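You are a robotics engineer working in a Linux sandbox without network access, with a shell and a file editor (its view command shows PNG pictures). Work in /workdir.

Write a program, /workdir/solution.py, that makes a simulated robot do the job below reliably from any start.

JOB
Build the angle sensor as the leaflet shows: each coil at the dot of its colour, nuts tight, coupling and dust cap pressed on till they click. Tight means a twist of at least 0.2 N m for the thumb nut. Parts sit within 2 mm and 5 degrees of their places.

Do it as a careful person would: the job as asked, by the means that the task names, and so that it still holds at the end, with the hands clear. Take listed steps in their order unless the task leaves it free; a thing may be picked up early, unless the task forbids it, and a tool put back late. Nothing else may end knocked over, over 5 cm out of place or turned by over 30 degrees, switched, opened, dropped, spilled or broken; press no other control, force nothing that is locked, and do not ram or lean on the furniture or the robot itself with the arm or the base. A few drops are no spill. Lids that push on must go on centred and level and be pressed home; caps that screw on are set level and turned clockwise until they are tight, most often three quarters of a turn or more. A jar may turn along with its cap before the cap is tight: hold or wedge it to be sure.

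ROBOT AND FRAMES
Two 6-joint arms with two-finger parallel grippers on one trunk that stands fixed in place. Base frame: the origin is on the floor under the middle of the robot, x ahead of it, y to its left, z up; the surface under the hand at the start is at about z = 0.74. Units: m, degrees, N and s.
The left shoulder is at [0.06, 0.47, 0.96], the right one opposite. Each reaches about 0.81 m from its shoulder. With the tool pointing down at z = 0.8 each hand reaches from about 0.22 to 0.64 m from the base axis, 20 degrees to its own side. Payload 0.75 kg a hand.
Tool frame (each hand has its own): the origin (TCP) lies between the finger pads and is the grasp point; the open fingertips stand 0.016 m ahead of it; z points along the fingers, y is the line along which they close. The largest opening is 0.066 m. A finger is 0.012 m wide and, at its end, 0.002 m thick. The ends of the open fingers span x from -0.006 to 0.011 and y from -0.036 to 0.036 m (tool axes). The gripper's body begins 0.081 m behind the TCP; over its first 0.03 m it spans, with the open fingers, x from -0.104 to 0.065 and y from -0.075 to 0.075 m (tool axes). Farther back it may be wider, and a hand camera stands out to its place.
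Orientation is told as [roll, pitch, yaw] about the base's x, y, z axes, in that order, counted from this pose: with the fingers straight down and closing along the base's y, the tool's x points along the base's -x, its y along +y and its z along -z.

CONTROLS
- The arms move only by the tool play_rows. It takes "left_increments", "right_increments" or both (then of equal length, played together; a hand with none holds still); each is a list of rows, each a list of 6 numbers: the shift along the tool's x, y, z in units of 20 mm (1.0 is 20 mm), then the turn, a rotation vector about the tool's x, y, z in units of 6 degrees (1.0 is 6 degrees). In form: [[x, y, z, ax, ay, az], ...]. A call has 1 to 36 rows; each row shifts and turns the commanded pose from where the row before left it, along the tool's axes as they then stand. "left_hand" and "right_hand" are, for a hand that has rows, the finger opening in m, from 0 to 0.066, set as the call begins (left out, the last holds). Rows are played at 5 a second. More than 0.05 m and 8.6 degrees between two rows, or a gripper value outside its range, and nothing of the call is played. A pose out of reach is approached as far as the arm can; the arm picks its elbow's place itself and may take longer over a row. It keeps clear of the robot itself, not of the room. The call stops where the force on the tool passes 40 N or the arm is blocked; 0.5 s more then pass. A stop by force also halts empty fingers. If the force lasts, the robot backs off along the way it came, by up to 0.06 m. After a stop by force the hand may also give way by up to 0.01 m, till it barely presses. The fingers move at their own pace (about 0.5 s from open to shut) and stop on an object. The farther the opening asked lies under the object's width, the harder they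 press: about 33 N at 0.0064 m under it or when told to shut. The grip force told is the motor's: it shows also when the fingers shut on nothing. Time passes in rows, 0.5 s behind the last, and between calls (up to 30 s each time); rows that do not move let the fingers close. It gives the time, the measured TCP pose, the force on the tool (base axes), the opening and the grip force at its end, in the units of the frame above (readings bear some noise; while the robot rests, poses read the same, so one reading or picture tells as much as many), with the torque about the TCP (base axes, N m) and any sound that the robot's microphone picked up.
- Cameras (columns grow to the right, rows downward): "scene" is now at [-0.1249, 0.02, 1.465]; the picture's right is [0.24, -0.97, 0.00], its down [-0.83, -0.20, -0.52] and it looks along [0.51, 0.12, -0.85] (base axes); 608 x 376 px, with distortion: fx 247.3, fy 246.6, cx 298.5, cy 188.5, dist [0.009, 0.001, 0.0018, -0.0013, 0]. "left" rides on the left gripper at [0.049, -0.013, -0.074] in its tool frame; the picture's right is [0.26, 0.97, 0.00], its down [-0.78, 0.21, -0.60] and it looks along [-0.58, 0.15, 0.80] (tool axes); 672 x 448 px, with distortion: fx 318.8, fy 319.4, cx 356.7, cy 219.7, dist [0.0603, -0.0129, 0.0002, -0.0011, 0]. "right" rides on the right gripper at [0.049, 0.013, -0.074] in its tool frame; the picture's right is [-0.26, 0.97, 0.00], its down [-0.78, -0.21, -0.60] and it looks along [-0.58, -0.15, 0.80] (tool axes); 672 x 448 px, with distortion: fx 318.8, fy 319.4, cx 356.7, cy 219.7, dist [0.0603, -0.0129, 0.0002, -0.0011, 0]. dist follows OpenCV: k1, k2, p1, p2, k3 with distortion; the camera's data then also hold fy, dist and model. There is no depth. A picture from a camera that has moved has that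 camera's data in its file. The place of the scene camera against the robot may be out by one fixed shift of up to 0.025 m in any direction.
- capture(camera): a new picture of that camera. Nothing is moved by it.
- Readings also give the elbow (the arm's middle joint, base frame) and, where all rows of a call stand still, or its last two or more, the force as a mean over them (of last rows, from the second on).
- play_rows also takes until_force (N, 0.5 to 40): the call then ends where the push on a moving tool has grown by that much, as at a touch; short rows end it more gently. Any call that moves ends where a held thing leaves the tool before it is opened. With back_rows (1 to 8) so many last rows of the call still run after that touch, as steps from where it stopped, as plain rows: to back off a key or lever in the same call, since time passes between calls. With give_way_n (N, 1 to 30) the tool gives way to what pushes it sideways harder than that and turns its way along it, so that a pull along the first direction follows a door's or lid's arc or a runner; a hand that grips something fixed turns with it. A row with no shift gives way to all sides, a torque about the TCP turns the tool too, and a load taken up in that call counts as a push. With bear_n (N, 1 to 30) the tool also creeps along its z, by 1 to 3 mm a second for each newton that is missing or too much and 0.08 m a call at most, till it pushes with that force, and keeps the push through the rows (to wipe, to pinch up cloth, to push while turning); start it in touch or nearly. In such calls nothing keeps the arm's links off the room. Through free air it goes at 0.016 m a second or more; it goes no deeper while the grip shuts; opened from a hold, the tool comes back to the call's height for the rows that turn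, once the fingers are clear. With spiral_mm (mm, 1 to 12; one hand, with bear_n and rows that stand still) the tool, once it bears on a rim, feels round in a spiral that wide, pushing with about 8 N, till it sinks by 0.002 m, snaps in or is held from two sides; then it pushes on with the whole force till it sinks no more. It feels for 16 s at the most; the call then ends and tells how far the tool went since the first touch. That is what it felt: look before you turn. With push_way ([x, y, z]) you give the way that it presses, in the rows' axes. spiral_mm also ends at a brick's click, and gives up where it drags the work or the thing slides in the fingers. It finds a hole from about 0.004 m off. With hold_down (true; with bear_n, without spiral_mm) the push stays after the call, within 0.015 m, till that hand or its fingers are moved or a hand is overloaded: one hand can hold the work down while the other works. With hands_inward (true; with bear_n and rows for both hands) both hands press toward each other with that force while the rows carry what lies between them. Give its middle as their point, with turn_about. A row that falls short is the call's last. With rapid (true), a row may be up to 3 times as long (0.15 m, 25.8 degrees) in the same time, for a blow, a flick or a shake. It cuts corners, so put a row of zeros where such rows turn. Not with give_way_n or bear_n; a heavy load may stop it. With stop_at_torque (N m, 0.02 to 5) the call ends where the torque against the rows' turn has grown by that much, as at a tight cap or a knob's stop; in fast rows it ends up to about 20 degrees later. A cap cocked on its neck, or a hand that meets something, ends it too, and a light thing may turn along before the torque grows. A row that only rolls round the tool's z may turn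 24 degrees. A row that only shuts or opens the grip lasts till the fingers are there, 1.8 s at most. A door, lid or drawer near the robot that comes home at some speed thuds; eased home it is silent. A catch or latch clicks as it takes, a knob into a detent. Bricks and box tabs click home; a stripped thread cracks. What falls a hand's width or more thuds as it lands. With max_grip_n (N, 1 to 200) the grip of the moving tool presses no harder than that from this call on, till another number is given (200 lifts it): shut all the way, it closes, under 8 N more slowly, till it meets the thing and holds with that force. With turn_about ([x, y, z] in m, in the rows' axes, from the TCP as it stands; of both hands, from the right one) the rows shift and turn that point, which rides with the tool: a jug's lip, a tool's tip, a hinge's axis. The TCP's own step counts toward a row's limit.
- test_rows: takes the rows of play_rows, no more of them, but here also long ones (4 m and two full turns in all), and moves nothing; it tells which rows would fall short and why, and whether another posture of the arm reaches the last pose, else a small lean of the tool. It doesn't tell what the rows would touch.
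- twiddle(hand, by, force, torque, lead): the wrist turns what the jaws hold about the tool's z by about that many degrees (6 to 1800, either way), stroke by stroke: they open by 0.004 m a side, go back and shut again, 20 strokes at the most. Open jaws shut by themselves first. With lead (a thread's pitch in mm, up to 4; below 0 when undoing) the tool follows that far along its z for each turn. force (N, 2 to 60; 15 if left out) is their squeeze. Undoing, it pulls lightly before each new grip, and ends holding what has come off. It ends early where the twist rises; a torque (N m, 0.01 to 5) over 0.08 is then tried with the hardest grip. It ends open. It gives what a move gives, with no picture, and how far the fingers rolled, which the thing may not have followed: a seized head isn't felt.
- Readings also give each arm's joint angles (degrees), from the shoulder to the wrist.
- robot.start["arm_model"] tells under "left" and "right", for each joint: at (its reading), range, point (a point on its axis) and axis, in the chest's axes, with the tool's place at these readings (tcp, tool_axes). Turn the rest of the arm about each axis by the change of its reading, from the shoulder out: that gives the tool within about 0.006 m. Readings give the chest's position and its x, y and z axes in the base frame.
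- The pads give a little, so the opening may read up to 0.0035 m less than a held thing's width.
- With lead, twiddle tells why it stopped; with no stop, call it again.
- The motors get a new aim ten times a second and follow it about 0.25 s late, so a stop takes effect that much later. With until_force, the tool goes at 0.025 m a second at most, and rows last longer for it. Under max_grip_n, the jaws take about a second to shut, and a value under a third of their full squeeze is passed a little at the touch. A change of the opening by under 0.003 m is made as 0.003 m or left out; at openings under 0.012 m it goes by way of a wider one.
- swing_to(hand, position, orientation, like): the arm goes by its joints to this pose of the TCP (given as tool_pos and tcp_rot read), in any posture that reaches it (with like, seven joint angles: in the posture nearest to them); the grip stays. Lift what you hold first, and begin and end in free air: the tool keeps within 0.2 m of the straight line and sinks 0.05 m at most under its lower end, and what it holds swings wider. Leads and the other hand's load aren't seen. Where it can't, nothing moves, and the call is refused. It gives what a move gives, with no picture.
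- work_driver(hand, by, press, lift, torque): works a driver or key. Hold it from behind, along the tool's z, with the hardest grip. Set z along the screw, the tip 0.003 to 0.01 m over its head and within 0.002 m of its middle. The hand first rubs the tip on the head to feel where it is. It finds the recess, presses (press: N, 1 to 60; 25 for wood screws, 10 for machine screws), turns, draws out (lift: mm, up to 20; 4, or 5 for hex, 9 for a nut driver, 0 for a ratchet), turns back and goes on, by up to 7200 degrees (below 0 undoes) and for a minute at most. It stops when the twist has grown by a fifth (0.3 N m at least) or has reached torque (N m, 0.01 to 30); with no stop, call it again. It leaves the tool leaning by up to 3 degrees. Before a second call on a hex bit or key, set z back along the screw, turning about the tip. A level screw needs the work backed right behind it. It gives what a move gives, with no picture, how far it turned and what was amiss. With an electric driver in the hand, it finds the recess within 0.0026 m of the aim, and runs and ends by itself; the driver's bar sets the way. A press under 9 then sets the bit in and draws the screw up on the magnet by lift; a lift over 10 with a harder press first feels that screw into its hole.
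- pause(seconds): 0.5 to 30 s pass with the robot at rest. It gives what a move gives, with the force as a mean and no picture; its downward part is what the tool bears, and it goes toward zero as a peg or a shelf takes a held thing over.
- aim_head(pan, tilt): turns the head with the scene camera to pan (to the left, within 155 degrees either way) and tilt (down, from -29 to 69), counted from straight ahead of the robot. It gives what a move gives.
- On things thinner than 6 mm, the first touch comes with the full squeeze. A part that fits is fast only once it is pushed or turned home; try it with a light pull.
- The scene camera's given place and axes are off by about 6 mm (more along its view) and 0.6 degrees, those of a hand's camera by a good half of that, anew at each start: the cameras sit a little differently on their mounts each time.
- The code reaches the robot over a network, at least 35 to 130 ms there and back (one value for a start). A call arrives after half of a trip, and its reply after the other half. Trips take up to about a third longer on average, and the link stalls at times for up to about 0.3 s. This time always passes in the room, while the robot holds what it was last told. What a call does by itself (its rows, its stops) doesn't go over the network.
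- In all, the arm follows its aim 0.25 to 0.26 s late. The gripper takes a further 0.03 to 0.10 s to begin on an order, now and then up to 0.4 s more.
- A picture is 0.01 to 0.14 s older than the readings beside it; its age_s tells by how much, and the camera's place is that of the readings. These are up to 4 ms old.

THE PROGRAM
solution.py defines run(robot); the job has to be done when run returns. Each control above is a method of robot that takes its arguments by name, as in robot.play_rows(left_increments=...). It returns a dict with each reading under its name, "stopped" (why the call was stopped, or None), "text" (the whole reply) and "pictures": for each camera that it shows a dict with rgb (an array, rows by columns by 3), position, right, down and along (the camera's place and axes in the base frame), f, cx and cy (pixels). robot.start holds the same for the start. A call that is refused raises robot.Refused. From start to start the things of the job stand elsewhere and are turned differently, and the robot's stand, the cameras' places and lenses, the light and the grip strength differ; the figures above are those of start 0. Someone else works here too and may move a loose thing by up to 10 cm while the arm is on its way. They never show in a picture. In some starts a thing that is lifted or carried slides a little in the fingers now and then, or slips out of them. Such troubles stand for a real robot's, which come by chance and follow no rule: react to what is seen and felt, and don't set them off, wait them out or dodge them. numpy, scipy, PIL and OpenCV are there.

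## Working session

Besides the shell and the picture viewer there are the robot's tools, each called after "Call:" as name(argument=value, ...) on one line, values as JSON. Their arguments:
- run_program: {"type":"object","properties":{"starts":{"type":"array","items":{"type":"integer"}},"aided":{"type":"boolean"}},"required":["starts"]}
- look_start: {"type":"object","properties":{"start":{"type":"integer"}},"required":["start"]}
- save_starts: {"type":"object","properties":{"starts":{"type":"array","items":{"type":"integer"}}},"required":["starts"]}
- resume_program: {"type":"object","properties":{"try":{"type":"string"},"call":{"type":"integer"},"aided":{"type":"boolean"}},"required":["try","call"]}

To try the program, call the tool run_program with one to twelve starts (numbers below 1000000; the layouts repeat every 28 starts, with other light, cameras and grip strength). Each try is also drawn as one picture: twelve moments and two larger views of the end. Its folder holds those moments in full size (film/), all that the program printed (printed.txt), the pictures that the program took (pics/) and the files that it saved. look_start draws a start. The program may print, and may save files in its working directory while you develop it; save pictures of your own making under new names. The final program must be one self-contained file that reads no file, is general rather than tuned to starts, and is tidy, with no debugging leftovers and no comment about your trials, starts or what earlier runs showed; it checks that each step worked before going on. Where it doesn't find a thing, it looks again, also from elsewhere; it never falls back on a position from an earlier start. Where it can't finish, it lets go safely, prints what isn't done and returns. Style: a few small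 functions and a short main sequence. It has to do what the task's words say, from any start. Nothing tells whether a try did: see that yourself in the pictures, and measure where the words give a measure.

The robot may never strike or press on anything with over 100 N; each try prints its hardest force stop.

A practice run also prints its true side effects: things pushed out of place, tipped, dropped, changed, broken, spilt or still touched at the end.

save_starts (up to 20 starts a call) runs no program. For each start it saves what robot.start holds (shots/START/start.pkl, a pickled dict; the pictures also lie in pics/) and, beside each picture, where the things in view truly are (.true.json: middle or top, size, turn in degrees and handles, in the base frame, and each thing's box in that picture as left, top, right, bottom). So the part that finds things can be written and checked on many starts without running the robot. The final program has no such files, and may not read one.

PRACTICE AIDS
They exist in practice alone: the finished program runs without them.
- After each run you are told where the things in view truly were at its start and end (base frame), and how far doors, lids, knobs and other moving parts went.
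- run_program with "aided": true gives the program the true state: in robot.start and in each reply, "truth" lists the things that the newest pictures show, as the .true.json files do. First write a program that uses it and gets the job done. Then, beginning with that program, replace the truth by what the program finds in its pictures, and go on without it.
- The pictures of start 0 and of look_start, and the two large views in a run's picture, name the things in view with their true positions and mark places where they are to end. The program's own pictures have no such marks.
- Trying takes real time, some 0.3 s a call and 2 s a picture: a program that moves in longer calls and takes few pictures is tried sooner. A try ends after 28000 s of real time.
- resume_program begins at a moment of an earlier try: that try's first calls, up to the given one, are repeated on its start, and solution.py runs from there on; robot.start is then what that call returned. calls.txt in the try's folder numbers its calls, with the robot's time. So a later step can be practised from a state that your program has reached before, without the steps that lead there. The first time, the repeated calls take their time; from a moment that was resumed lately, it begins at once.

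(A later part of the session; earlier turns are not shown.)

```bash
cd /workdir && cat src/i_build.py
```

```text
# ---------------------------------------------------------------- fitting parts to the sensor

GOLDEN_ANGLE = 137.5


class Seat:
    """A part's place in the sensor (mm). The part meets what guides it at gate above that place, and the
    fingers can take it down to short above it. begin gets it onto its guide and finish gets it home."""

    def __init__(self, kind, at, height, gate, begin, finish, short=0.0):
        self.kind, self.pose, self.gate, self.short = kind, pose(np.r_[at, height] * MM), gate * MM, short * MM
        self.begin, self.finish = begin, finish
        self.holes = np.array([hole + (0,) for hole in (RODS if kind.keyed else [(0, 0)])]) * MM


def search_offset(count):
    """The next point of a widening spiral, along and across the line of sight; depth is seen less well."""
    return np.array(polar(0.6 * MM * np.sqrt(max(count - 2, 0)), GOLDEN_ANGLE * count)) * [1.5, 0.9]


def sensor_in(bench, view, others):
    """The sensor's pose as this picture has it, which takes out what the calibration leaves.
    The bench follows where the sensor has plainly shifted on its fixture."""
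    fit = fit_shape([view], bench.sensor, bench.base, spread_of(0.8, 0.15), others, reaches=(4, 3, 2, 1.5))
    if fit.score < 0.5:
        wider = search_shape(view, bench.sensor, bench.base, spread_of([1.5, 1.5, 1], 0.3), others, reach=12)
        fit = wider if wider.score > fit.score + 0.05 else fit
    if fit.score < 0.36 and fit.count > 250:
        turned = [search_shape(view, bench.sensor, bench.base @ pose(axes=rot_z(yaw * DEG)), spread_of([4, 4, 0.7], [0.3, 0.3, 3]),
                               others, 22, 3, (8, 6, 4, 3, 2, 2, 1.5)) for yaw in range(-16, 17, 4)]
        fit = max([fit] + [other for other in turned if other.score > fit.score + 0.12], key=lambda f: f.score)
    log("sensor", view, None, fit=fit)
    note_fit("sensor", fit, bench.base, fit.pose)
    shift = step_between(bench.base, fit.pose) * [1, 1, 0, 0, 0, 1]
    if fit.score > 0.4 and fit.count > 250 and np.linalg.norm(shift * [1, 1, 0, 0, 0, 0.06]) > 1.7 * MM:
        note("!! BASE MOVED")
        bench.base = nudged(bench.base, 0.85 * shift)
    return fit.pose if fit.score > 0.3 else bench.base


def shaft_tip(bench):
    return carry(bench.shaft.pose, SHAFT.height * UP)


def look_down(bench, arm, target, steepness):
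    """A picture of a point on the sensor from well above it; steepness is the sine of the sight line's slope."""
    tools = viewpoints(bench, arm, target, (0.16, 0.2), margin=0.02)
    if len(tools):
        slopes = unit((tools @ arm.mount)[:, :3, 3] - target)[:, 2]
        bench.travel(arm, tools[np.argmin(abs(slopes - steepness))], opening=OPEN)
    return arm.look()


def sight_shaft(bench, arm):
    """Looks from above how the shaft leans in its one bearing."""
    view = look_down(bench, arm, bench.base[:3, 3] + 0.05 * UP, 1.0)
    base = sensor_in(bench, view, [(SHAFT.shape, bench.shaft.pose)])
    upright = base @ pose(MM * UP)
    leans = [(0, 0)] + [polar(lean * DEG, heading) for lean in (3.5, 6.5) for heading in range(0, 360, 30)]
    fits = [fit_shape([view], SHAFT.shape, upright, spread_of([0.7, 0.7, 1], [5, 5, 0.1]), [(bench.sensor, base)],
                      start=nudged(upright, np.r_[0, 0, 0, lean, 0])) for lean in leans]
    best = max(fits, key=lambda fit: fit.score)
    log("lean", view, arm, fit=best, kind=SHAFT.name)
    note_fit("lean", best, upright, best.pose)
    bench.shaft.pose = bench.base @ inv(base) @ best.pose


class Fitting:
    """A held part on its way into its seat."""

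    def __init__(self, bench, grip, seat):
        self.bench, self.grip, self.arm, self.seat = bench, grip, grip.arm, seat
        self.headroom = bench.headroom(bench.base @ seat.pose)
        turns, costs = turns_about(bench, grip, lifted(bench.base @ seat.pose, seat.short), self.headroom)
        if costs.min() > 2 * AWKWARD:
            raise Mishap("the %s sits too far askew in the fingers" % seat.kind.name)
        index, self.span = easy_span(costs) if seat.kind is NUT else (costs.argmin(), None)
        self.place = lifted(inv(bench.base) @ turns[index], -seat.short)
        self.home, self.holes = bench.base @ self.place @ grip.hold, grip.on_tool(seat.holes)
        self.sight, self.arm.heard = None, ""

    def aim(self):
        """Looks at the part and the sensor together and sets home, the tool's pose with the part in its seat."""
        view = self.grip.look(self.bench.things())
        base = sensor_in(self.bench, view, [(self.grip.part.shape, self.grip.part.pose)])
        self.home, self.holes = base @ self.place @ self.grip.hold, self.grip.on_tool(self.seat.holes)
        self.sight = unit((self.home[:3, 3] - view.camera[:3, 3]) * [1, 1, 0])
        note_truth(self.bench, self.grip, base)
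        if self.arm.room(self.home) < -2 * DEG:
            raise Mishap("the %s has turned too far in the fingers" % self.seat.kind.name)

    def come_over(self, aside=np.zeros(3)):
        self.bench.travel(self.arm, shifted(self.home, aside + self.headroom * UP))

    def miss(self):
        """From the holes' places in the seat to where they are now."""
        return carry(self.arm.tool, self.holes) - carry(self.home, self.holes)

    def height(self):
        return self.miss()[:, 2].mean()

    def hover(self, height, aside=np.zeros(3)):
        """Rises or sinks to this height over the seat, aims afresh, and comes to rest there."""
        self.arm.goal = self.arm.joints
        self.arm.go(shifted(self.home, aside + (height + 2 * MM) * UP), 6 * MM)
        self.aim()
        self.arm.go(shifted(self.home, aside + height * UP), 3 * MM)
        self.arm.settle(shifted(self.home, aside + height * UP), self.holes, 1.2 * MM, 1.5 * MM, 3)

    def peck(self, height, offset, rise=5 * MM * UP, force=5, wiggle=1.3 * MM):
        """Sets the part down at this height, shifted and turned by offset, and rubs it round a little.
        Returns how it is shifted and turned in the end."""
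        arm, centre = self.arm, carry(self.home, self.holes).mean(0)

        def at(step):
            return pose(centre + np.r_[step[:2], height], rot_z(step[2])) @ pose(-centre) @ self.home

        def bearing_on(tool, share=1.0):
            light = min(force, 5) / 2
            return arm.leaning(arm.pressing(tool, self.holes.mean(0), share * (force - light)), share * light * MM)

        touch, twist = at(offset), DEG * self.seat.kind.keyed
        path = [shifted(touch, rise)] * 2 + [shifted(touch, rise * [1, 1, 0.5]), touch, bearing_on(touch, 0.5), bearing_on(touch)]
        rubs = [bearing_on(at(offset + np.r_[polar(wiggle, a), twist * np.sin(1.5 * a * DEG)])) for a in range(0, 451, 90) if wiggle]
        arm.goal = arm.joints
        arm.follow(path + rubs + path[-1:])
        return np.r_[self.miss().mean(0)[:2], turn_of(arm.tool[:3, :3] @ self.home[:3, :3].T)[2] * self.seat.kind.keyed]

    def feel_in(self, gate, depth=2.5 * MM, aside=np.zeros(3), force=5, fresh=True):
        """Pecks at the guide's mouth in a widening pattern till the part sinks in by depth."""
        trim = np.zeros(3)
        for count in range(30):
            if count % 6 == 0 and (count or fresh):
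                self.hover(gate + 5 * MM, aside)
                trim /= 2
            along, across = search_offset(count)
            wanted = along * self.sight + across * np.cross(UP, self.sight)
            wanted[2] = 0.15 * DEG * np.sqrt(count) * np.sin(2.0 * count) * self.seat.kind.keyed
            got = self.peck(gate, wanted + trim, 5 * MM * UP + aside, force)
            note_peck(self, count, got, gate)
            if self.height() < gate - depth:
                centre = carry(self.home, self.holes).mean(0)
                self.home = pose(centre + np.r_[got[:2], 0], rot_z(got[2])) @ pose(-centre) @ self.home
                return
            trim = np.clip(trim + 0.4 * (wanted - got), -3 * np.array([MM, MM, DEG]), 3 * np.array([MM, MM, DEG]))
        raise Mishap("the %s does not go in" % self.seat.kind.name)

    def lower(self):
        """Takes the part down along its guide, shaking it where it sticks."""
        arm = self.arm
        for attempt in range(6):
            before, arm.goal = self.height(), arm.joints
            end = lifted(self.home, max(before - 0.012, 0) if attempt or before < 0.02 else before / 2 - 0.005)
            path = line_between(arm.tool, end, 3 * MM) + [arm.leaning(end, 3 * MM)]
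            if attempt:
                path = [shifted(tool, np.r_[polar(1.2 * MM, 90 * k), 0]) for k, tool in enumerate(path + path[-1:] * 3)] + path[-1:]
            arm.follow(path)
            note("lower", self.miss().mean(0) / MM)
            if self.height() < 1.5 * MM or attempt and self.height() > before - 0.7 * MM:
                break

    def bear_down(self, force):
        note("bear", force, self.miss()[0] / MM, self.arm.heard)
        return self.arm.follow([self.arm.pressing(lifted(self.home, self.height()), self.holes[0], force)] * 3)

    def clicked(self):
        return "snap" in self.arm.heard or "click" in self.arm.heard

    def on_guide(self):
        """Whether the picture shows the part upright and in line with its seat."""
        self.aim()
        off = inv(self.home @ inv(self.grip.hold)) @ self.grip.part.pose
        return off[2, 2] > np.cos(9 * DEG) and np.linalg.norm(off[:2, 3]) < 4 * MM


def press_from_above(fitting, point, opening):
    """Presses on the part with the fingertips, harder and harder, till they have sunk to this point."""
    bench, seat = fitting.bench, fitting.seat
    ways = {arm: pressing_pose(bench, arm, fitting.grip.part, point, (opening, OPEN)) for arm in bench.arms}
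    arm = fitting.arm = min(ways, key=lambda a: ways[a][0] + (a is not fitting.arm))
    (_, tool, tip), over, height = ways[arm], seat.gate + 4 * MM, seat.short
    bench.make_way(arm)
    bench.travel(arm, lifted(tool, over + 0.015), opening=opening)
    arm.go(lifted(tool, over))
    arm.settle(lifted(tool, over), [tip], 0.8 * MM, 2 * MM)
    arm.move(lifted(tool, height), 2 * MM)
    for force in (4, 8, 12, 16, 20, 24, 28, 32, 35):
        before, height = height, (carry(arm.tool, tip) - point)[2]
        note("press", force, (carry(arm.tool, tip) - point) / MM, arm.heard, arm.name[0], ways[arm][0], int(np.arccos(-tool[2, 2]) / DEG))
        if force > 20 and before - 0.3 * MM < height < 0.5 * MM:
            break
        end = arm.pressing(lifted(tool, height), tip, force)
        stuck = 20 <= force <= 28 and height > max(before - 0.5 * MM, MM) and seat.kind is BEARING
        rubs = [shifted(end, np.r_[polar(1.5 * MM, a), 0]) for a in range(0, 451, 90) if stuck]
        if arm.follow(line_between(tool_pose(arm.side, arm.goal), end, 3 * MM) + rubs + [end] * bool(rubs)):
            break
    arm.goal = arm.joints
    arm.move(lifted(tool, over))
    arm.go(backed(tool, 0.05))


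def shows_seated(fitting, view):
    """Whether the picture shows the part in its seat; either way, its pose becomes what the picture shows."""
    bench, part, seat, shape = fitting.bench, fitting.grip.part, fitting.seat, fitting.seat.kind.shape
    base = sensor_in(bench, view, [(shape, part.pose)])
    others, home = [(bench.sensor, base)], base @ seat.pose
    lean = 5 if part.kind is SHAFT else 0.5
    slant = 11 if seat.finish is in_seat and not part.kind.keyed or seat.begin is click_on and fitting.clicked() else 4.25
    tilts = [np.r_[0, 0, 0, polar(tilt * DEG, heading), 0] for tilt, heading in [(0, 0)] + [(5, a) for a in range(0, 360, 60)]]
    seated = max((fit_shape([view], shape, home, spread_of([0.5, 0.5, 0.3], [lean, lean, 0.3]), others, (4, 3, 2, 1.5), nudged(home, tilt))
                  for tilt in tilts[:1 if lean < 1 else None]), key=lambda fit: fit.score)
    starts = [nudged(home, tilt) for tilt in tilts] + [lifted(home, z) for z in np.arange(0.004, seat.gate + 0.002, 0.004)] + [part.pose]
    free = max((fit_shape([view], shape, start, spread_of([0.7, 0.7, 3], [5, 5, 0.5]), others, (5, 3, 2, 1.5)) for start in starts),
               key=lambda fit: fit.score * min(1, fit.count / (0.6 * seated.count + 1)))
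    log("seated", view, fitting.arm, fit=seated, free=tuple(free), kind=part.kind.name)
    note_seated(bench, part, seated, free, home)
    good = [fit for fit in (seated, free) if fit.score > max(0.4 * part.kind.clarity, 0.9 * free.score) and fit.count > 25
            and -3 * MM < fit.pose[2, 3] - home[2, 3] < 1.5 * MM and fit.pose[2, 2] > np.cos(slant * DEG)]
    part.pose = bench.base @ inv(base) @ (good + [free])[0].pose
    return bool(good)


def in_seat(fitting):
    """Lets the part go and looks whether it sits in its seat; one that should have slid home gets a second look from elsewhere."""
    bench, arm, seat = fitting.bench, fitting.arm, fitting.seat
    release(bench)
    arm.grip(OPEN)
    middle = carry(bench.base @ seat.pose, seat.kind.shape.middle)
    return shows_seated(fitting, arm.look()) or seat.finish is in_seat and shows_seated(fitting, look_down(bench, arm, middle, 0.8))


def slide_on(fitting):
    """Takes down a part that slides freely once it has found its guide."""
    seat, gate, aside = fitting.seat, fitting.seat.gate, np.zeros(3)
    if seat.kind.keyed:
        aside = pass_over_shaft(fitting)
    else:
        fitting.come_over()
    for _ in range(4):
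        fitting.feel_in(gate, aside=aside)
        fitting.lower()
        if fitting.height() > seat.gate - 4.5 * MM:
            gate = fitting.height()
        elif fitting.on_guide():
            return
    raise Mishap("the %s does not slide on" % seat.kind.name)


def pass_over_shaft(fitting):
    """Takes the middle hole over the leaning shaft; returns how far aside the part must keep above its gate."""
    bench, arm = fitting.bench, fitting.arm
    lean = shaft_tip(bench) - carry(bench.base, fitting.seat.pose[:3, 3])
    tip, aside = lean[2] - fitting.seat.kind.shape.tubes[0, 2], lean * [1, 1, 0]
    fitting.come_over(aside)
    fitting.hover(lean[2] + 5 * MM, aside)
    if tip - 13 * MM > fitting.seat.gate + 5 * MM:
        arm.go(shifted(fitting.home, 0.8 * aside + (tip - 14 * MM) * UP), 3 * MM)
        return np.zeros(3)
    arm.go(shifted(fitting.home, 0.8 * aside + (fitting.seat.gate + 7 * MM) * UP), 3 * MM)
    return 0.45 * aside


def set_into_base(fitting):
    """Feels the rim of the first bearing's seat and starts the bearing in it."""
    fitting.come_over()
    fitting.hover(fitting.seat.gate + 5 * MM)
    fitting.peck(fitting.seat.gate, np.r_[4.5 * MM * fitting.home[:2, 1], 0], wiggle=0)
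    note("rim", fitting.height() / MM)
    fitting.feel_in(fitting.height(), 1.0 * MM, fresh=False)


def set_over_shaft(fitting):
    """Takes the second bearing over the shaft's tip and shoulder and starts it in the hub."""
    lean = shaft_tip(fitting.bench) - carry(fitting.bench.base, fitting.seat.pose[:3, 3])
    fitting.come_over(lean * [1, 1, 0])
    fitting.home = shifted(fitting.home, lean * [1, 1, 0])
    fitting.feel_in(lean[2], aside=lean * [1, 1, 0])
    fitting.arm.goal = fitting.arm.joints
    fitting.arm.move(lifted(fitting.home, 0.018), 3 * MM)
    fitting.aim()
    for force in (5, 8, 12, 16, 16, 20, 20, 24):
        fitting.peck(min(fitting.height(), 0.013), np.zeros(3), 2 * MM * UP, force)
        note("shoulder", force, fitting.miss()[0] / MM)
        if fitting.height() < 0.009:
            break


def click_on(fitting):
    """Sets a part on its plug and bears down on it till it clicks."""
    fitting.come_over()
    for gate in fitting.seat.gate - np.arange(3) * MM:
        fitting.feel_in(gate, 2 * MM, force=9)
        fitting.bear_down(10)
        if fitting.height() < gate - 3.2 * MM:
            break
    for force in (15, 20, 24, 28):
        if fitting.clicked() or fitting.bear_down(force):
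            break


def press_home(fitting):
    """Presses a part that sits on its guide till it is seen in its seat; if it is cocked, first on its high edge."""
    bench, part, kind = fitting.bench, fitting.grip.part, fitting.seat.kind
    pressed = fitting.clicked()
    for _ in range(6):
        if in_seat(fitting) and pressed:
            return True
        top = carry(bench.base @ fitting.seat.pose, kind.height * UP)
        if pressed and np.linalg.norm(part.middle[:2] - top[:2]) > 5 * MM:
            break
        if part.pose[2, 2] < np.cos(4.25 * DEG) and pressed:
            press_from_above(fitting, top - 0.4 * kind.width * unit(part.pose[:3, 2] * [1, 1, 0]), 0.0)
        press_from_above(fitting, top, max(kind.width - 0.012, 0.012))
        pressed = True
    return False


# ---------------------------------------------------------------- the thumb nuts

PITCH, TURN = 1 * MM, 2 * np.pi
TIGHT = 0.2


def easy_span(costs):
    """The index of the easiest turn at which to start a nut, and the clockwise angles between which the hand can swing from there."""
    index = np.argmin(np.max([np.roll(costs, k) for k in range(16)], 0) + costs)
    easy = np.roll(costs, -index) < costs[index] + 2
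    back, on = (len(list(itertools.takewhile(bool, way))) for way in (easy[1:26], easy[:-36:-1]))
    return index, np.array([-back, max(on, 10)]) * TURN / len(costs)


def sweep(fitting, start, end, height, offset=np.zeros(2), pace=7.5 * DEG):
    """The tool's poses as it goes round the nut; angles count clockwise from home."""
    centre = carry(fitting.home, fitting.holes[0])
    return [pose(centre + np.r_[offset, height], rot_z(-angle)) @ pose(-centre) @ fitting.home
            for angle in np.linspace(start, end, int(abs(end - start) / pace) + 2)]


def start_thread(fitting):
    """Sets the nut on its rod and turns it till a light pull no longer lifts it."""
    arm, gate, arc = fitting.arm, fitting.seat.gate, fitting.span[1]
    note("arc", fitting.span / DEG)
    fitting.come_over()
    for count in range(10):
        fitting.hover(gate + 5 * MM)
        along, across = search_offset(count and 2 * count + 2)
        wanted, trim = along * fitting.sight + across * np.cross(UP, fitting.sight), np.zeros(3)
        for _ in range(4):
            got = fitting.peck(gate, wanted + trim, force=3, wiggle=0)
            note_peck(fitting, count, got, gate)
            if np.linalg.norm(got - wanted) < 0.5 * MM:
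                break
            trim += 0.6 * np.clip(wanted - got, -3 * MM, 3 * MM)
        if fitting.height() < gate - 4 * MM:
            continue
        arm.follow([arm.pressing(tool, fitting.holes[0], 4) for tool in sweep(fitting, 0, arc, fitting.height(), (wanted + trim)[:2])])
        note_stroke(fitting, arc, False)
        if not arm.comes_free():
            return
        arm.glide(sweep(fitting, arc, 0, gate + 7 * MM))
    raise Mishap("the nut does not take the thread")


def regrip(fitting, height, pace):
    """Lets the nut go, goes back to the start of the stroke and takes it again."""
    arm, middle = fitting.arm, fitting.span.mean()
    angle = wrap(-yaw_of(arm.tool @ inv(fitting.home)) - middle) + middle
    path = sweep(fitting, angle, fitting.span[0], height, pace=pace)
    arm.glide(path[:1] + path, opening=NUT.width + 2 * SLACK, rapid=True)
    note("  back", fitting.miss()[0] / MM, nut_truth(fitting))
    arm.settle(path[-1], fitting.holes, 1.8 * MM, 2.5 * MM)
    arm.grip(0)
    if abs(arm.width + MM - NUT.width) > 3 * MM:
        raise Mishap("the nut came off its rod")
    fitting.bench.hold(fitting.grip)


def tighten(fitting):
    """Runs the nut down stroke by stroke, at last in small steps, till the wrist feels that it is tight."""
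    arm, thread = fitting.arm, TURN * fitting.seat.gate / PITCH
    pace = 22 * DEG / (1 + 1.5 * np.hypot(*fitting.home[:2, 2]))
    turned, twists = fitting.span[1], []
    arm.grip(NUT.width + 2 * SLACK)
    while turned < thread + 2.5 * TURN:
        angle, height = fitting.span[0], max(thread - turned, 0) * PITCH / TURN - 2 * MM
        regrip(fitting, height, pace)
        while angle < fitting.span[1]:
            end = min(angle + max(thread - turned, 12 * DEG), fitting.span[1])
            arm.follow(sweep(fitting, angle, end, height, pace=pace)[1:], rapid=True)
            angle, turned, twists = end, turned + end - angle, twists + [arm.twist]
            note_stroke(fitting, turned, False)
            if np.sort(twists)[-2:].mean() > np.percentile(twists, 25) + 1.45 * TIGHT:
                return in_seat(fitting) or turned > thread - TURN
    return in_seat(fitting) and max(twists) > np.percentile(twists, 25) + TIGHT


# ---------------------------------------------------------------- the job

def seats(bench):
    """The seats in the leaflet's order; within a step, the hardest to reach comes first."""
    def far_first(step):
        def distance(seat):
            return min(np.linalg.norm(carry(bench.base, seat.pose[:3, 3]) - shoulder(arm.side)) for arm in bench.arms)
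        return sorted(step, key=distance, reverse=True)

    coils = [COILS[max(COILS, key=lambda colour: votes[colour])] for votes in bench.dots]
    return [Seat(BEARING, (0, 0), 0, 5.8, set_into_base, press_home, short=4.5),
            *far_first(Seat(kind, at, 0, 25, slide_on, in_seat) for kind, at in zip(coils, CORES)),
            Seat(SHAFT, (0, 0), 1, 9, slide_on, in_seat),
            *far_first(Seat(SPACER, at, 0, 57.4, slide_on, in_seat) for at in RODS),
            Seat(BOARD, (0, 0), 38, 19.4, slide_on, in_seat),
            Seat(PLATE, (0, 0), 40, 17.4, slide_on, in_seat),
            Seat(BEARING, (0, 0), 56, 10, set_over_shaft, press_home, short=4.5),
            *far_first(Seat(NUT, at, 52, 5.4, start_thread, tighten) for at in RODS),
            Seat(CAP, CONNECTOR, 54, 10, click_on, press_home),
            Seat(COUPLING, (0, 0), 70, 10, click_on, press_home)]


def add_to_sensor(bench, part, seat):
    bench.parts.remove(part)
    bench.fitted.append(seat.kind)
    if seat.kind is SHAFT:
        bench.shaft = part
        return
    bench.sensor = bench.sensor.joined(part.shape, seat.pose[:3, 3])
    if seat.begin is set_over_shaft:
        bench.sensor, bench.shaft = bench.sensor.joined(SHAFT.shape, MM * UP), None


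def fit(bench, grip, seat):
    """Gets a part that is in the hand, or already fast on its guide, into its seat; tells whether it is."""
    fitting = Fitting(bench, grip, seat)
    try:
        if bench.grip:
            seat.begin(fitting)
        else:
            bench.travel(grip.arm, backed(fitting.home, 0.05))
    except Slip:
        if np.linalg.norm(fitting.miss().mean(0)) > seat.gate + (0.012 if seat.finish is in_seat else -2 * MM):
            raise
    return seat.finish(fitting)


def install(bench, seat):
    """Fetches and fits one part; tells whether it sits in its seat."""
    def goal(part):
        place = lifted(bench.base @ seat.pose, seat.short)
        return Station(bench, part, place, bench.headroom(place), 5, 60 * DEG * (seat.kind is NUT))

    if bench.shaft and seat.kind in (BOARD, PLATE, BEARING):
        sight_shaft(bench, min(bench.arms, key=lambda arm: np.linalg.norm(arm.tool[:3, 3] - bench.base[:3, 3])))
    grip = fetch(bench, seat.kind, goal)
    if not fit(bench, grip, seat):
        print("The %s is not in its seat yet." % seat.kind.name)
        return False
    add_to_sensor(bench, grip.part, seat)
    return True


def look_round(bench):
    """Finds the base and the parts; tells whether both hands have seen the base."""
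    head_view = find_base(bench)
    if any(sum(sighting[0] is arm for sighting in bench.sightings) < 3 for arm in bench.arms):
        return False
    first_search(bench, head_view)
    return True


def clear_hands(bench):
    """Puts down what is still held and takes both hands aside."""
    if bench.grip:
        recover(bench)
    for arm in bench.arms if bench.sightings else ():
        bench.park(arm)
    return True


def persist(bench, step, *details, tries=8):
    """Tries a step till it works, getting the hands clear after each mishap; tells whether it did."""
    trouble = False
    for _ in range(tries):
        try:
            if trouble:
                recover(bench)
            trouble = False
            if step(bench, *details):
                return True
        except (Mishap, bench.robot.Refused, ValueError) as mishap:
            note_trace()
            print("Trying again:", mishap)
            trouble = True
    return False


def run(robot):
    bench = Bench(robot)
    if persist(bench, look_round, tries=3):
        to_do = seats(bench)
        while to_do and persist(bench, install, to_do[0]):
            to_do.pop(0)
        print("Not fitted: " + ", ".join(seat.kind.name for seat in to_do) if to_do else "The angle sensor is built.")
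    else:
        print("Nothing is fitted: the sensor's base was not found.")
    persist(bench, clear_hands, tries=3)
```

```bash
cd /workdir && cat src/d_models.py src/e_bench.py
```

```text
# ---------------------------------------------------------------- the sensor and its parts (mm)

TABLE, BASE_TOP = 0.74, 0.76
CORES = [polar(40, 30 + 60 * k) for k in range(6)]
DOTS = [polar(60, 30 + 60 * k) for k in range(6)]
RODS = [polar(60, 120 * k) for k in range(3)]
FIXTURE = (81.4, 104.6)
CORNERS = [(1, 1), (-1, 1), (-1, -1), (1, -1)]

BASE = Shape(
    [tube(69.3, -8.5, 0, edges="t"), tube(20.9, 0, 5.8, bore=16.5, edges="ti")]
    + [tube(4.75, 0, 22.5, at, edges="bs") for at in CORES] + [tube(3.53, 22.5, 24.85, at, edges="t") for at in CORES]
    + [tube(2.77, 0, 47, at, edges="s") for at in RODS] + [tube(3, 47, 57.4, at, edges="ts") for at in RODS]
    + [tube(4.32, -8.5, -5.74, (69.94 * a, 93.03 * b), edges="t") for a, b in CORNERS],
    [ring(3.26, 0.1, at) for at in DOTS],
    polygon([(FIXTURE[0] * a, FIXTURE[1] * b) for a, b in CORNERS], -8.5)
    + polygon([(-60.9 + 4.6 * a, 13.14 * b) for a, b in CORNERS], 0.1))

CONNECTOR = (-45, 0)


def dabs(radius, z, colours, at=(0, 0)):
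    """Points on a circle (mm) and the colour classes in which they should show."""
    return np.array([np.add(polar(radius, a), at).tolist() + [z] for a in range(0, 360, 30)]) * MM, colours


class Kind:
    """A sort of part, in mm. The fingertips take it at grip, where it is that wide. Its first dabs mark a patch
    of that radius by which it is spotted. lying is the height of its axis when it lies on its side, and clarity
    how well its edges show at best."""

    def __init__(self, name, count, shape, grip, width, paint, patch, lying=None, keyed=False, flips=False, clarity=1.0):
        self.name, self.count, self.shape, self.paint, self.keyed, self.flips = name, count, shape, paint, keyed, flips
        self.grip, self.width, self.patch, self.lying = np.array(grip) * MM, width * MM, patch * MM, lying and lying * MM
        self.height, self.clarity = float(shape.tubes[:, 3].max()), clarity
        self.long = not keyed and self.height > 2 * self.lying


COIL = Shape([tube(12, 0.1, 1.5, bore=5.3, edges="bj"), tube(11, 1.5, 24.5, bore=5.3, edges=""), tube(11.5, 7.1, 19),
              tube(12, 24.5, 25.9, bore=5.3, edges="ti")])
COILS = {colour: Kind(name + " coil", 2, COIL, (0, 0, 18), 24, [dabs(9, 13, [colour])], 12, lying=12, flips=True)
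         for name, colour in (("red", RED), ("yellow", YELLOW), ("blue", BLUE))}
BEARING = Kind("bearing", 2, Shape([tube(15.85, 0, 10, bore=6, edges="tbsi")], [ring(13.35, 10), ring(8.4, 10)]),
               (0, 0, 7), 32, [dabs(10.9, 10, [DARK, PALE])], 16, lying=16, flips=True)
SHAFT = Kind("magnet shaft", 1, Shape([tube(5.75, 0, 12, edges="bs"), tube(18.9, 12, 32), tube(5.8, 32, 68),
                                       tube(3.9, 68, 77.5, edges="s"), tube(3.1, 77.5, 79, edges="t")]),
             (0, 0, 52), 11.6, [dabs(14, 22, [DARK])], 17, lying=19, clarity=0.8)
SPACER = Kind("spacer", 3, Shape([tube(7.1, 0, 37.9, bore=3.15, edges="tbsij")]), (0, 0, 27), 14,
              [dabs(4, 19, [PALE]), dabs(4.5, 4, [PALE]), dabs(4.5, 34, [PALE])], 7, lying=7, flips=True)
BOARD = Kind("circuit board", 1, Shape([tube(68, 0, 1.9, bore=9.8, edges="ti"), tube(9, 1.9, 15, CONNECTOR), tube(6.8, 15, 26, CONNECTOR)],
                                       [ring(radius, 1.9, at) for at in RODS for radius in (3.25, 6.1)]),
             CONNECTOR + (9,), 18, [dabs(25, 2, [GREEN]), dabs(4, 22, [DARK], CONNECTOR)], 68, keyed=True, clarity=0.9)
PLATE = Kind("end plate", 1, Shape([tube(70, 8, 12, bore=10, edges="tb"), tube(21, 12, 22, bore=17.1, edges="tbsi"),
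                                    tube(21, 12, 15, bore=10.1, edges="i")] + [tube(6.5, 0, 8, at, edges="bs") for at in RODS],
                                   [ring(3.25, 12, at) for at in RODS] + [ring(10.15, 12, CONNECTOR)]),
             (0, 0, 17.5), 42, [dabs(29, 12, [PALE]), dabs(5, 10, [MAT, GREEN, DARK], CONNECTOR)], 70, keyed=True)
NUT = Kind("thumb nut", 3, Shape([tube(7, 0, 5, bore=3.45, edges="bj"), tube(12.9, 5, 13.4, bore=3.45, edges="bs"),
                                  tube(12.7, 13.4, 14, bore=3.45, edges="ti")]),
           (0, 0, 9.5), 26, [dabs(8, 10, [YELLOW]), dabs(8, 10, [YELLOW, ORANGE, GREEN])], 13, lying=13)
CAP = Kind("dust cap", 1, Shape([tube(10.4, 0, 13.7)], [ring(7, 0)]), (0, 0, 8), 21, [dabs(6, 7, [DARK])], 10, lying=10.4)
COUPLING = Kind("coupling", 1, Shape([tube(12.05, 0, 15.5)], [ring(4, 0)]), (0, 0, 9), 24, [dabs(7, 8, [ORANGE])], 12, lying=12)
KINDS = [BOARD, PLATE, SHAFT, *COILS.values(), BEARING, SPACER, NUT, COUPLING, CAP]


class Part:
    def __init__(self, kind, place):
        self.kind, self.shape, self.pose = kind, kind.shape, place

    @property
    def middle(self):
        return carry(self.pose, self.shape.middle)


# ---------------------------------------------------------------- the bench: where things are and what is in the way

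class Chart:
    """A grid over the table, rows along x and columns along y."""

    def __init__(self, pitch, x=(0.0, 0.96), y=(-0.72, 0.72)):
        self.pitch, self.corner = pitch, np.array([x[0], y[0]])
        self.xy = np.stack(np.meshgrid(np.arange(*x, pitch), np.arange(*y, pitch), indexing="ij"), -1)

    def points(self, z):
        return np.dstack([self.xy, np.full(self.xy.shape[:2], z)])

    def cells(self, points):
        index = np.clip(np.rint((points[..., :2] - self.corner) / self.pitch), 0, np.array(self.xy.shape[:2]) - 1).astype(int)
        return index[..., 0], index[..., 1]


CHART = Chart(3 * MM)
PLATFORM_EDGE, PLATFORM_TOP = 0.185, 0.836


def disc(diameter):
    """A round kernel for masks on the chart."""
    size = int(diameter / CHART.pitch / 2) * 2 + 1
    return cv2.getStructuringElement(cv2.MORPH_ELLIPSE, (size, size))


def opened(mask, diameter):
    return cv2.morphologyEx(mask.astype(np.uint8), cv2.MORPH_OPEN, disc(diameter)) > 0


def grown(mask, by):
    return cv2.dilate(mask.astype(np.uint8), disc(2 * by)) > 0


def on_fixture(bench, points, margin=0.0):
    return (abs(carry(inv(bench.base), points)[..., :2]) < np.array(FIXTURE) * MM + margin).all(-1)


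def footprint(part, margin):
    """The cells of the chart that a part covers."""
    near = np.linalg.norm(CHART.xy - part.middle[:2], axis=-1) < part.shape.size + margin
    if part.kind.long:
        near[near] = part.shape.gap(carry(inv(part.pose), CHART.points(part.middle[2])[near])) < margin
        near |= np.linalg.norm(CHART.xy - carry(part.pose, part.kind.paint[0][0].mean(0))[:2], axis=-1) < part.kind.patch + margin
    return near


def skyline(bench, covered, least_size):
    """Heights to keep above where something large covers the mat behind the work, as the leaning leaflet does."""
    solid = opened(covered & (CHART.xy[..., 0] > bench.base[0, 3]) & ~on_fixture(bench, CHART.points(TABLE), 0.015), 0.03)
    _, labels = cv2.connectedComponents(solid.astype(np.uint8))
    tall = grown(np.isin(labels, labels[opened(solid, least_size)]), 0.012)
    return TABLE + tall * np.minimum(0.05 + 1.6 * np.cumsum(tall, 0) * CHART.pitch, 0.28)


class Bench:
    def __init__(self, robot):
        self.robot = robot
        self.arms = [Arm(robot, name) for name in SIDES]
        self.base, self.sensor, self.sightings, self.dots = None, BASE, [], np.zeros((len(DOTS), BLUE + 1))
        self.parts, self.fitted, self.doubted, self.grip, self.shaft = [], [], [], None, None
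        self.relief = np.full(CHART.xy.shape[:2], PLATFORM_TOP)
        self.top = self.bare = self.mat = self.dark = None
        self.chance = np.random.default_rng(0)

    def things(self, but=()):
        """Shapes and poses of the sensor as far as it is built, of its shaft while that leans, and of the loose parts."""
        return [(self.sensor, self.base)] + [(p.shape, p.pose) for p in [self.shaft] + self.parts if p and p not in but]

    def hold(self, grip):
        self.grip, self.parts = grip, [part for part in self.parts if part is not grip.part]

    def headroom(self, place):
        """How far to lift a part from this pose before it can be carried off."""
        top = BASE_TOP + (0.08 if SHAFT in self.fitted else 0.058)
        return top + 0.012 - place[2, 3] if on_fixture(self, place[:3, 3]) else 0.05

    def gap(self, points, but=(), within=0.05):
        """How far sets of points (last but one axis) keep from everything on the bench, up to within."""
        flat = points.reshape(-1, 3)
        platform = np.hypot(*np.maximum(flat[:, ::2] - [PLATFORM_EDGE, PLATFORM_TOP], 0).T) - 4 * MM
        gaps = np.minimum(np.minimum(flat[:, 2] - self.relief[CHART.cells(flat)], platform), within)
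        low = np.flatnonzero(flat[:, 2] < BASE_TOP + 0.09 + within)
        some = flat[low]
        least, most = some.min(0, initial=9) - within, some.max(0, initial=-9) + within
        for shape, place in self.things(but):
            middle = carry(place, shape.middle)
            if ((middle + shape.size > least) & (middle - shape.size < most)).all():
                near = low[np.einsum("ij,ij->i", some - middle, some - middle) < (shape.size + within) ** 2]
                gaps[near] = np.minimum(gaps[near], shape.gap(carry(inv(place), flat[near])))
        return gaps.reshape(points.shape[:-1]).min(-1)

    def clearance(self, tools, cloud, but=(), within=0.05):
        """The gap of a cloud of points that rides with the tool, for each of a stack of tool poses."""
        tools = np.asarray(tools)
        points = cloud @ np.swapaxes(tools[:, :3, :3], 1, 2) + tools[:, None, :3, 3]
        return np.concatenate([self.gap(points[k:k + 12], but, within) for k in range(0, len(points), 12)])

    def way_out(self, arm, tool, cloud):
        """Poses straight above the tool, from itself up to where it has plenty of room."""
        tools = np.array([shifted(tool, height * UP) for height in np.arange(0, 0.07, 0.012)])
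        roomy = (self.clearance(tools, cloud, within=0.02) > 0.01) | (np.roll(arm.room(tools), -1) < -DEG)
        return list(tools[:np.argmax(np.r_[roomy[:-1], True]) + 1])

    def travel(self, arm, tool, **options):
        """Takes the tool to a pose in free air, arching over what lies between."""
        cloud = gripper_points(arm.side, options.get("opening", arm.width))[::2]
        if self.grip and self.grip.arm is arm:
            cloud = np.vstack([cloud, self.grip.on_tool(self.grip.part.shape.points[::3])])
        up, down = (self.way_out(arm, end, cloud) for end in (tool_pose(arm.side, arm.goal), tool))
        start, end, best = joints_for(arm.side, up[-1]), joints_for(arm.side, down[-1]), None
        for arch in np.array([0, 4, 8, 14, 22, 32]) * DEG:
            def at(t):
                return tool_pose(arm.side, start + t * (end - start) - [0, arch * np.sin(np.pi * t), 0, 0, 0, 0])
            probes = [at(t) for t in np.linspace(0, 1, 25)]
            gaps = self.clearance(probes, cloud)
            merit = min((gaps - min(gaps[0], gaps[-1], 0.03)).min(), -0.003) - 0.001 * arch
            if best is None or merit > best[0]:
                steps = abs(np.array([step_between(a, b) for a, b in zip(probes, probes[1:])]))
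                count = max(np.linalg.norm(steps[:, :3], axis=1).sum() / 0.032, np.linalg.norm(steps[:, 3:], axis=1).sum() / (6 * DEG))
                t = np.linspace(0, 1, int(count) + 2)[1:]
                best = merit, [at(k) for k in t - 0.04 * np.sin(2 * np.pi * t)]
            if merit > -0.004:
                break
        note("travel", len(up), len(down), best[0] / MM)
        arm.glide(up[1:] + best[1], **options)
        if down[1:]:
            arm.glide(down[::-1])

    def park(self, arm):
        if np.linalg.norm(arm.tool[:3, 3] - parked(arm)[:3, 3]) > 0.03:
            self.travel(arm, parked(arm))

    def make_way(self, arm):
        for other in self.arms:
            if other is not arm:
                self.park(other)


def parked(arm):
    return pose([0.28, -0.46 * arm.side, 1.02], DOWN)


def tool_axes(heading, tilt, roll=0.0):
    """Tool axes with the fingers leaning from straight down toward a heading."""
    angles = np.stack(np.broadcast_arrays(heading, -np.asarray(tilt), roll), -1)
    return Rotation.from_euler("ZYZ", angles.reshape(-1, 3)).as_matrix() @ DOWN


def stack(places, axes):
    out = np.tile(np.eye(4), (len(axes), 1, 1))
    out[:, :3, :3], out[:, :3, 3] = axes, places
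    return out


def heading_to(arm, point):
    way = np.asarray(point)[..., :2] - shoulder(arm.side)[:2]
    return np.arctan2(way[..., 1], way[..., 0])


def viewpoints(bench, arm, target, distances, rolls=(0,), margin=0.03):
    """Safe tool poses from which the hand camera has the target in the clear part of its picture."""
    grid = np.meshgrid(np.arange(-75, 76, 25) * DEG, np.arange(-20, 51, 10) * DEG, np.array(rolls) * DEG, distances)
    swerve, tilt, roll, distance = (g.ravel() for g in grid)
    axes = tool_axes(heading_to(arm, target) + swerve, tilt, roll)
    ahead = carry(arm.mount, np.outer(distance, unit(np.array([0, -0.29, 1]))))
    tools = stack(target - (axes @ ahead[..., None])[..., 0], axes)
    tools = tools[arm.room(tools) > 2 * DEG]
    return tools[bench.clearance(tools, gripper_points(arm.side, OPEN)[::3]) > margin] if len(tools) else tools


# ---------------------------------------------------------------- finding the base and calibrating the arms

def find_fixture(view):
    """A rough pose of the base, from the blue plate that shows round it, and how well that fits."""
    pixels = view.pixels(CHART.points(BASE_TOP - 5 * MM))
    red, green, blue = np.moveaxis(view.sample(view.rgb, pixels) + 12.0, -1, 0)
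    blueness = np.clip(np.log(blue / np.maximum(red, green)) / 0.1 - 1, -1, 1)
    blueness *= view.shows(pixels)
    offsets = np.stack(np.mgrid[-50:51, -50:51], -1) * CHART.pitch / MM
    best = (-np.inf,)
    for yaw in np.arange(-90, 90, 4) * DEG:
        beyond = (abs(offsets @ rot_z(yaw)[:2, :2]) - FIXTURE).max(-1)
        blue_part = (beyond < 0) & (np.linalg.norm(offsets, axis=-1) > 70)
        rest = (beyond < 18) & ~blue_part
        match = cv2.filter2D(blueness.astype(np.float32), -1, (blue_part / blue_part.sum() - rest / rest.sum()) / 2)
        cell = np.unravel_index(match.argmax(), match.shape)
        best = max(best, (match[cell], yaw, cell))
    return pose(np.r_[CHART.xy[best[2]], BASE_TOP], rot_z(best[1])), best[0]


def sight_base(bench, arm):
    """Looks at the base with a camera whose pose is still uncertain and notes what it sees."""
    view = arm.look()
    rough, _ = find_fixture(view)
    guesses = [rough @ pose(axes=rot_z(a * DEG)) for a in (0, -4, 4, 180, 176, 184)]
    if any(s[0] is arm for s in bench.sightings):
        guesses = [bench.base] + guesses
    best = None
    for guess in guesses:
        fit = search_shape(view, BASE, guess, spread_of(12, 4, lever=guess[:3, 3] - view.camera[:3, 3]), reach=22, count=2,
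                           reaches=(8, 6, 4, 3, 3, 2, 2, 1.5))
        if best is None or fit.score > best.score:
            best = fit
        if best.score > 0.55 and bench.sightings:
            break
    log("base", view, arm, fit=best)
    if best.score > 0.36 and best.count > 250:
        noise = np.linalg.inv(best.information) + spread_of(0.2, 0.05)
        bench.sightings.append((arm, view.read_joints, inv(view.camera) @ best.pose, np.linalg.cholesky(np.linalg.inv(noise)).T))
        if len(bench.sightings) == 1:
            bench.base = best.pose
        colours = view.colours(carry(best.pose, np.c_[DOTS, np.zeros(len(DOTS))] * MM))
        bench.dots += colours[:, None] == np.arange(BLUE + 1)
        calibrate(bench)


def calibrate(bench):
    """Finds the base's pose, the joints' offsets and the cameras' mounts that explain all sightings."""
    sigma = np.tile(np.r_[np.array([1, 1, 1, 2.5, 2.5, 3]) * DEG, [2.2 * MM] * 3, [0.35 * DEG] * 3], 2)
    first = pose(np.r_[bench.base[:2, 3], BASE_TOP], rot_z(yaw_of(bench.base)))

    def adopt(x):
        bench.base = nudged(first, np.array([x[0], x[1], 0, 0, 0, x[2]]) * 0.01)
        for arm, values in zip(bench.arms, (x[3:] * sigma).reshape(2, 12)):
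            arm.goal = arm.goal + values[:6] - arm.offsets
            arm.offsets, arm.mount = values[:6], nudged(arm.nominal_mount, values[6:])

    def misfit(x):
        adopt(x)
        return np.concatenate([x[3:]] + [
            weight @ step_between(bench.base, tool_pose(arm.side, joints + arm.offsets) @ arm.mount @ seen)
            for arm, joints, seen, weight in bench.sightings])

    now = np.concatenate([np.r_[arm.offsets, step_between(arm.nominal_mount, arm.mount)] for arm in bench.arms])
    adopt(least_squares(misfit, np.r_[0, 0, 0, now / sigma], loss="soft_l1", f_scale=2, max_nfev=25).x)


def overview(bench):
    """Finds the base roughly with the head camera, and what stands tall behind it."""
    found = []
    for pan, tilt in ((0, 50), (0, 40), (25, 50), (-25, 50)):
        bench.robot.aim_head(pan=pan, tilt=tilt)
        picture = bench.robot.capture(camera="scene")["pictures"]["scene"]
        view = View(picture, camera_pose(picture))
        found.append(find_fixture(view) + (view,))
        log("scene", view, None, found=found[-1][:2])
        if found[-1][1] > 0.45:
            break
    bench.base, _, view = max(found, key=lambda f: f[1])
    bench.relief = np.maximum(PLATFORM_TOP, skyline(bench, view.colours(CHART.points(TABLE)) != MAT, 0.17))
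    return view


def calibrate_arm(bench, arm):
    """Sights the base from postures that differ as much as they can."""
    tools = viewpoints(bench, arm, bench.base[:3, 3], (0.22, 0.27, 0.33, 0.39), (-140, -90, -45, 0, 45, 90, 140), 0.045)
    eyes = (tools @ arm.mount)[:, :3, 3] - bench.base[:3, 3]
    quality = unit(eyes)[:, 2] / np.linalg.norm(eyes, axis=1)
    joints = joints_for(arm.side, tools) * [3, 2, 2, 1.5, 1.5, 0.7]
    chosen = [np.argmax(quality * (1 - 0.3 * abs(joints[:, 5])))]
    while len(chosen) < 9:
        apart = np.linalg.norm(joints[:, None] - joints[chosen], axis=-1).min(1)
        chosen.append(np.argmax(apart * quality ** 2))
    for index in chosen[:1] + sorted(chosen[1:], key=lambda k: joints[k, 5]):
        bench.travel(arm, tools[index])
        sight_base(bench, arm)
    bench.park(arm)


def find_base(bench):
    """Finds the base and calibrates both arms on it; returns the head camera's view, set right by the base."""
    for arm in bench.arms:
        arm.swing(parked(arm))
    view = overview(bench)
    rough = bench.base
    for arm in sorted(bench.arms, key=lambda a: np.linalg.norm(shoulder(a.side) - rough[:3, 3])):
        calibrate_arm(bench, arm)
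    view.camera = shifted(view.camera, bench.base[:3, 3] - rough[:3, 3])
    bench.relief = np.maximum(PLATFORM_TOP, skyline(bench, view.colours(CHART.points(TABLE)) != MAT, 0.17))
    return view
```

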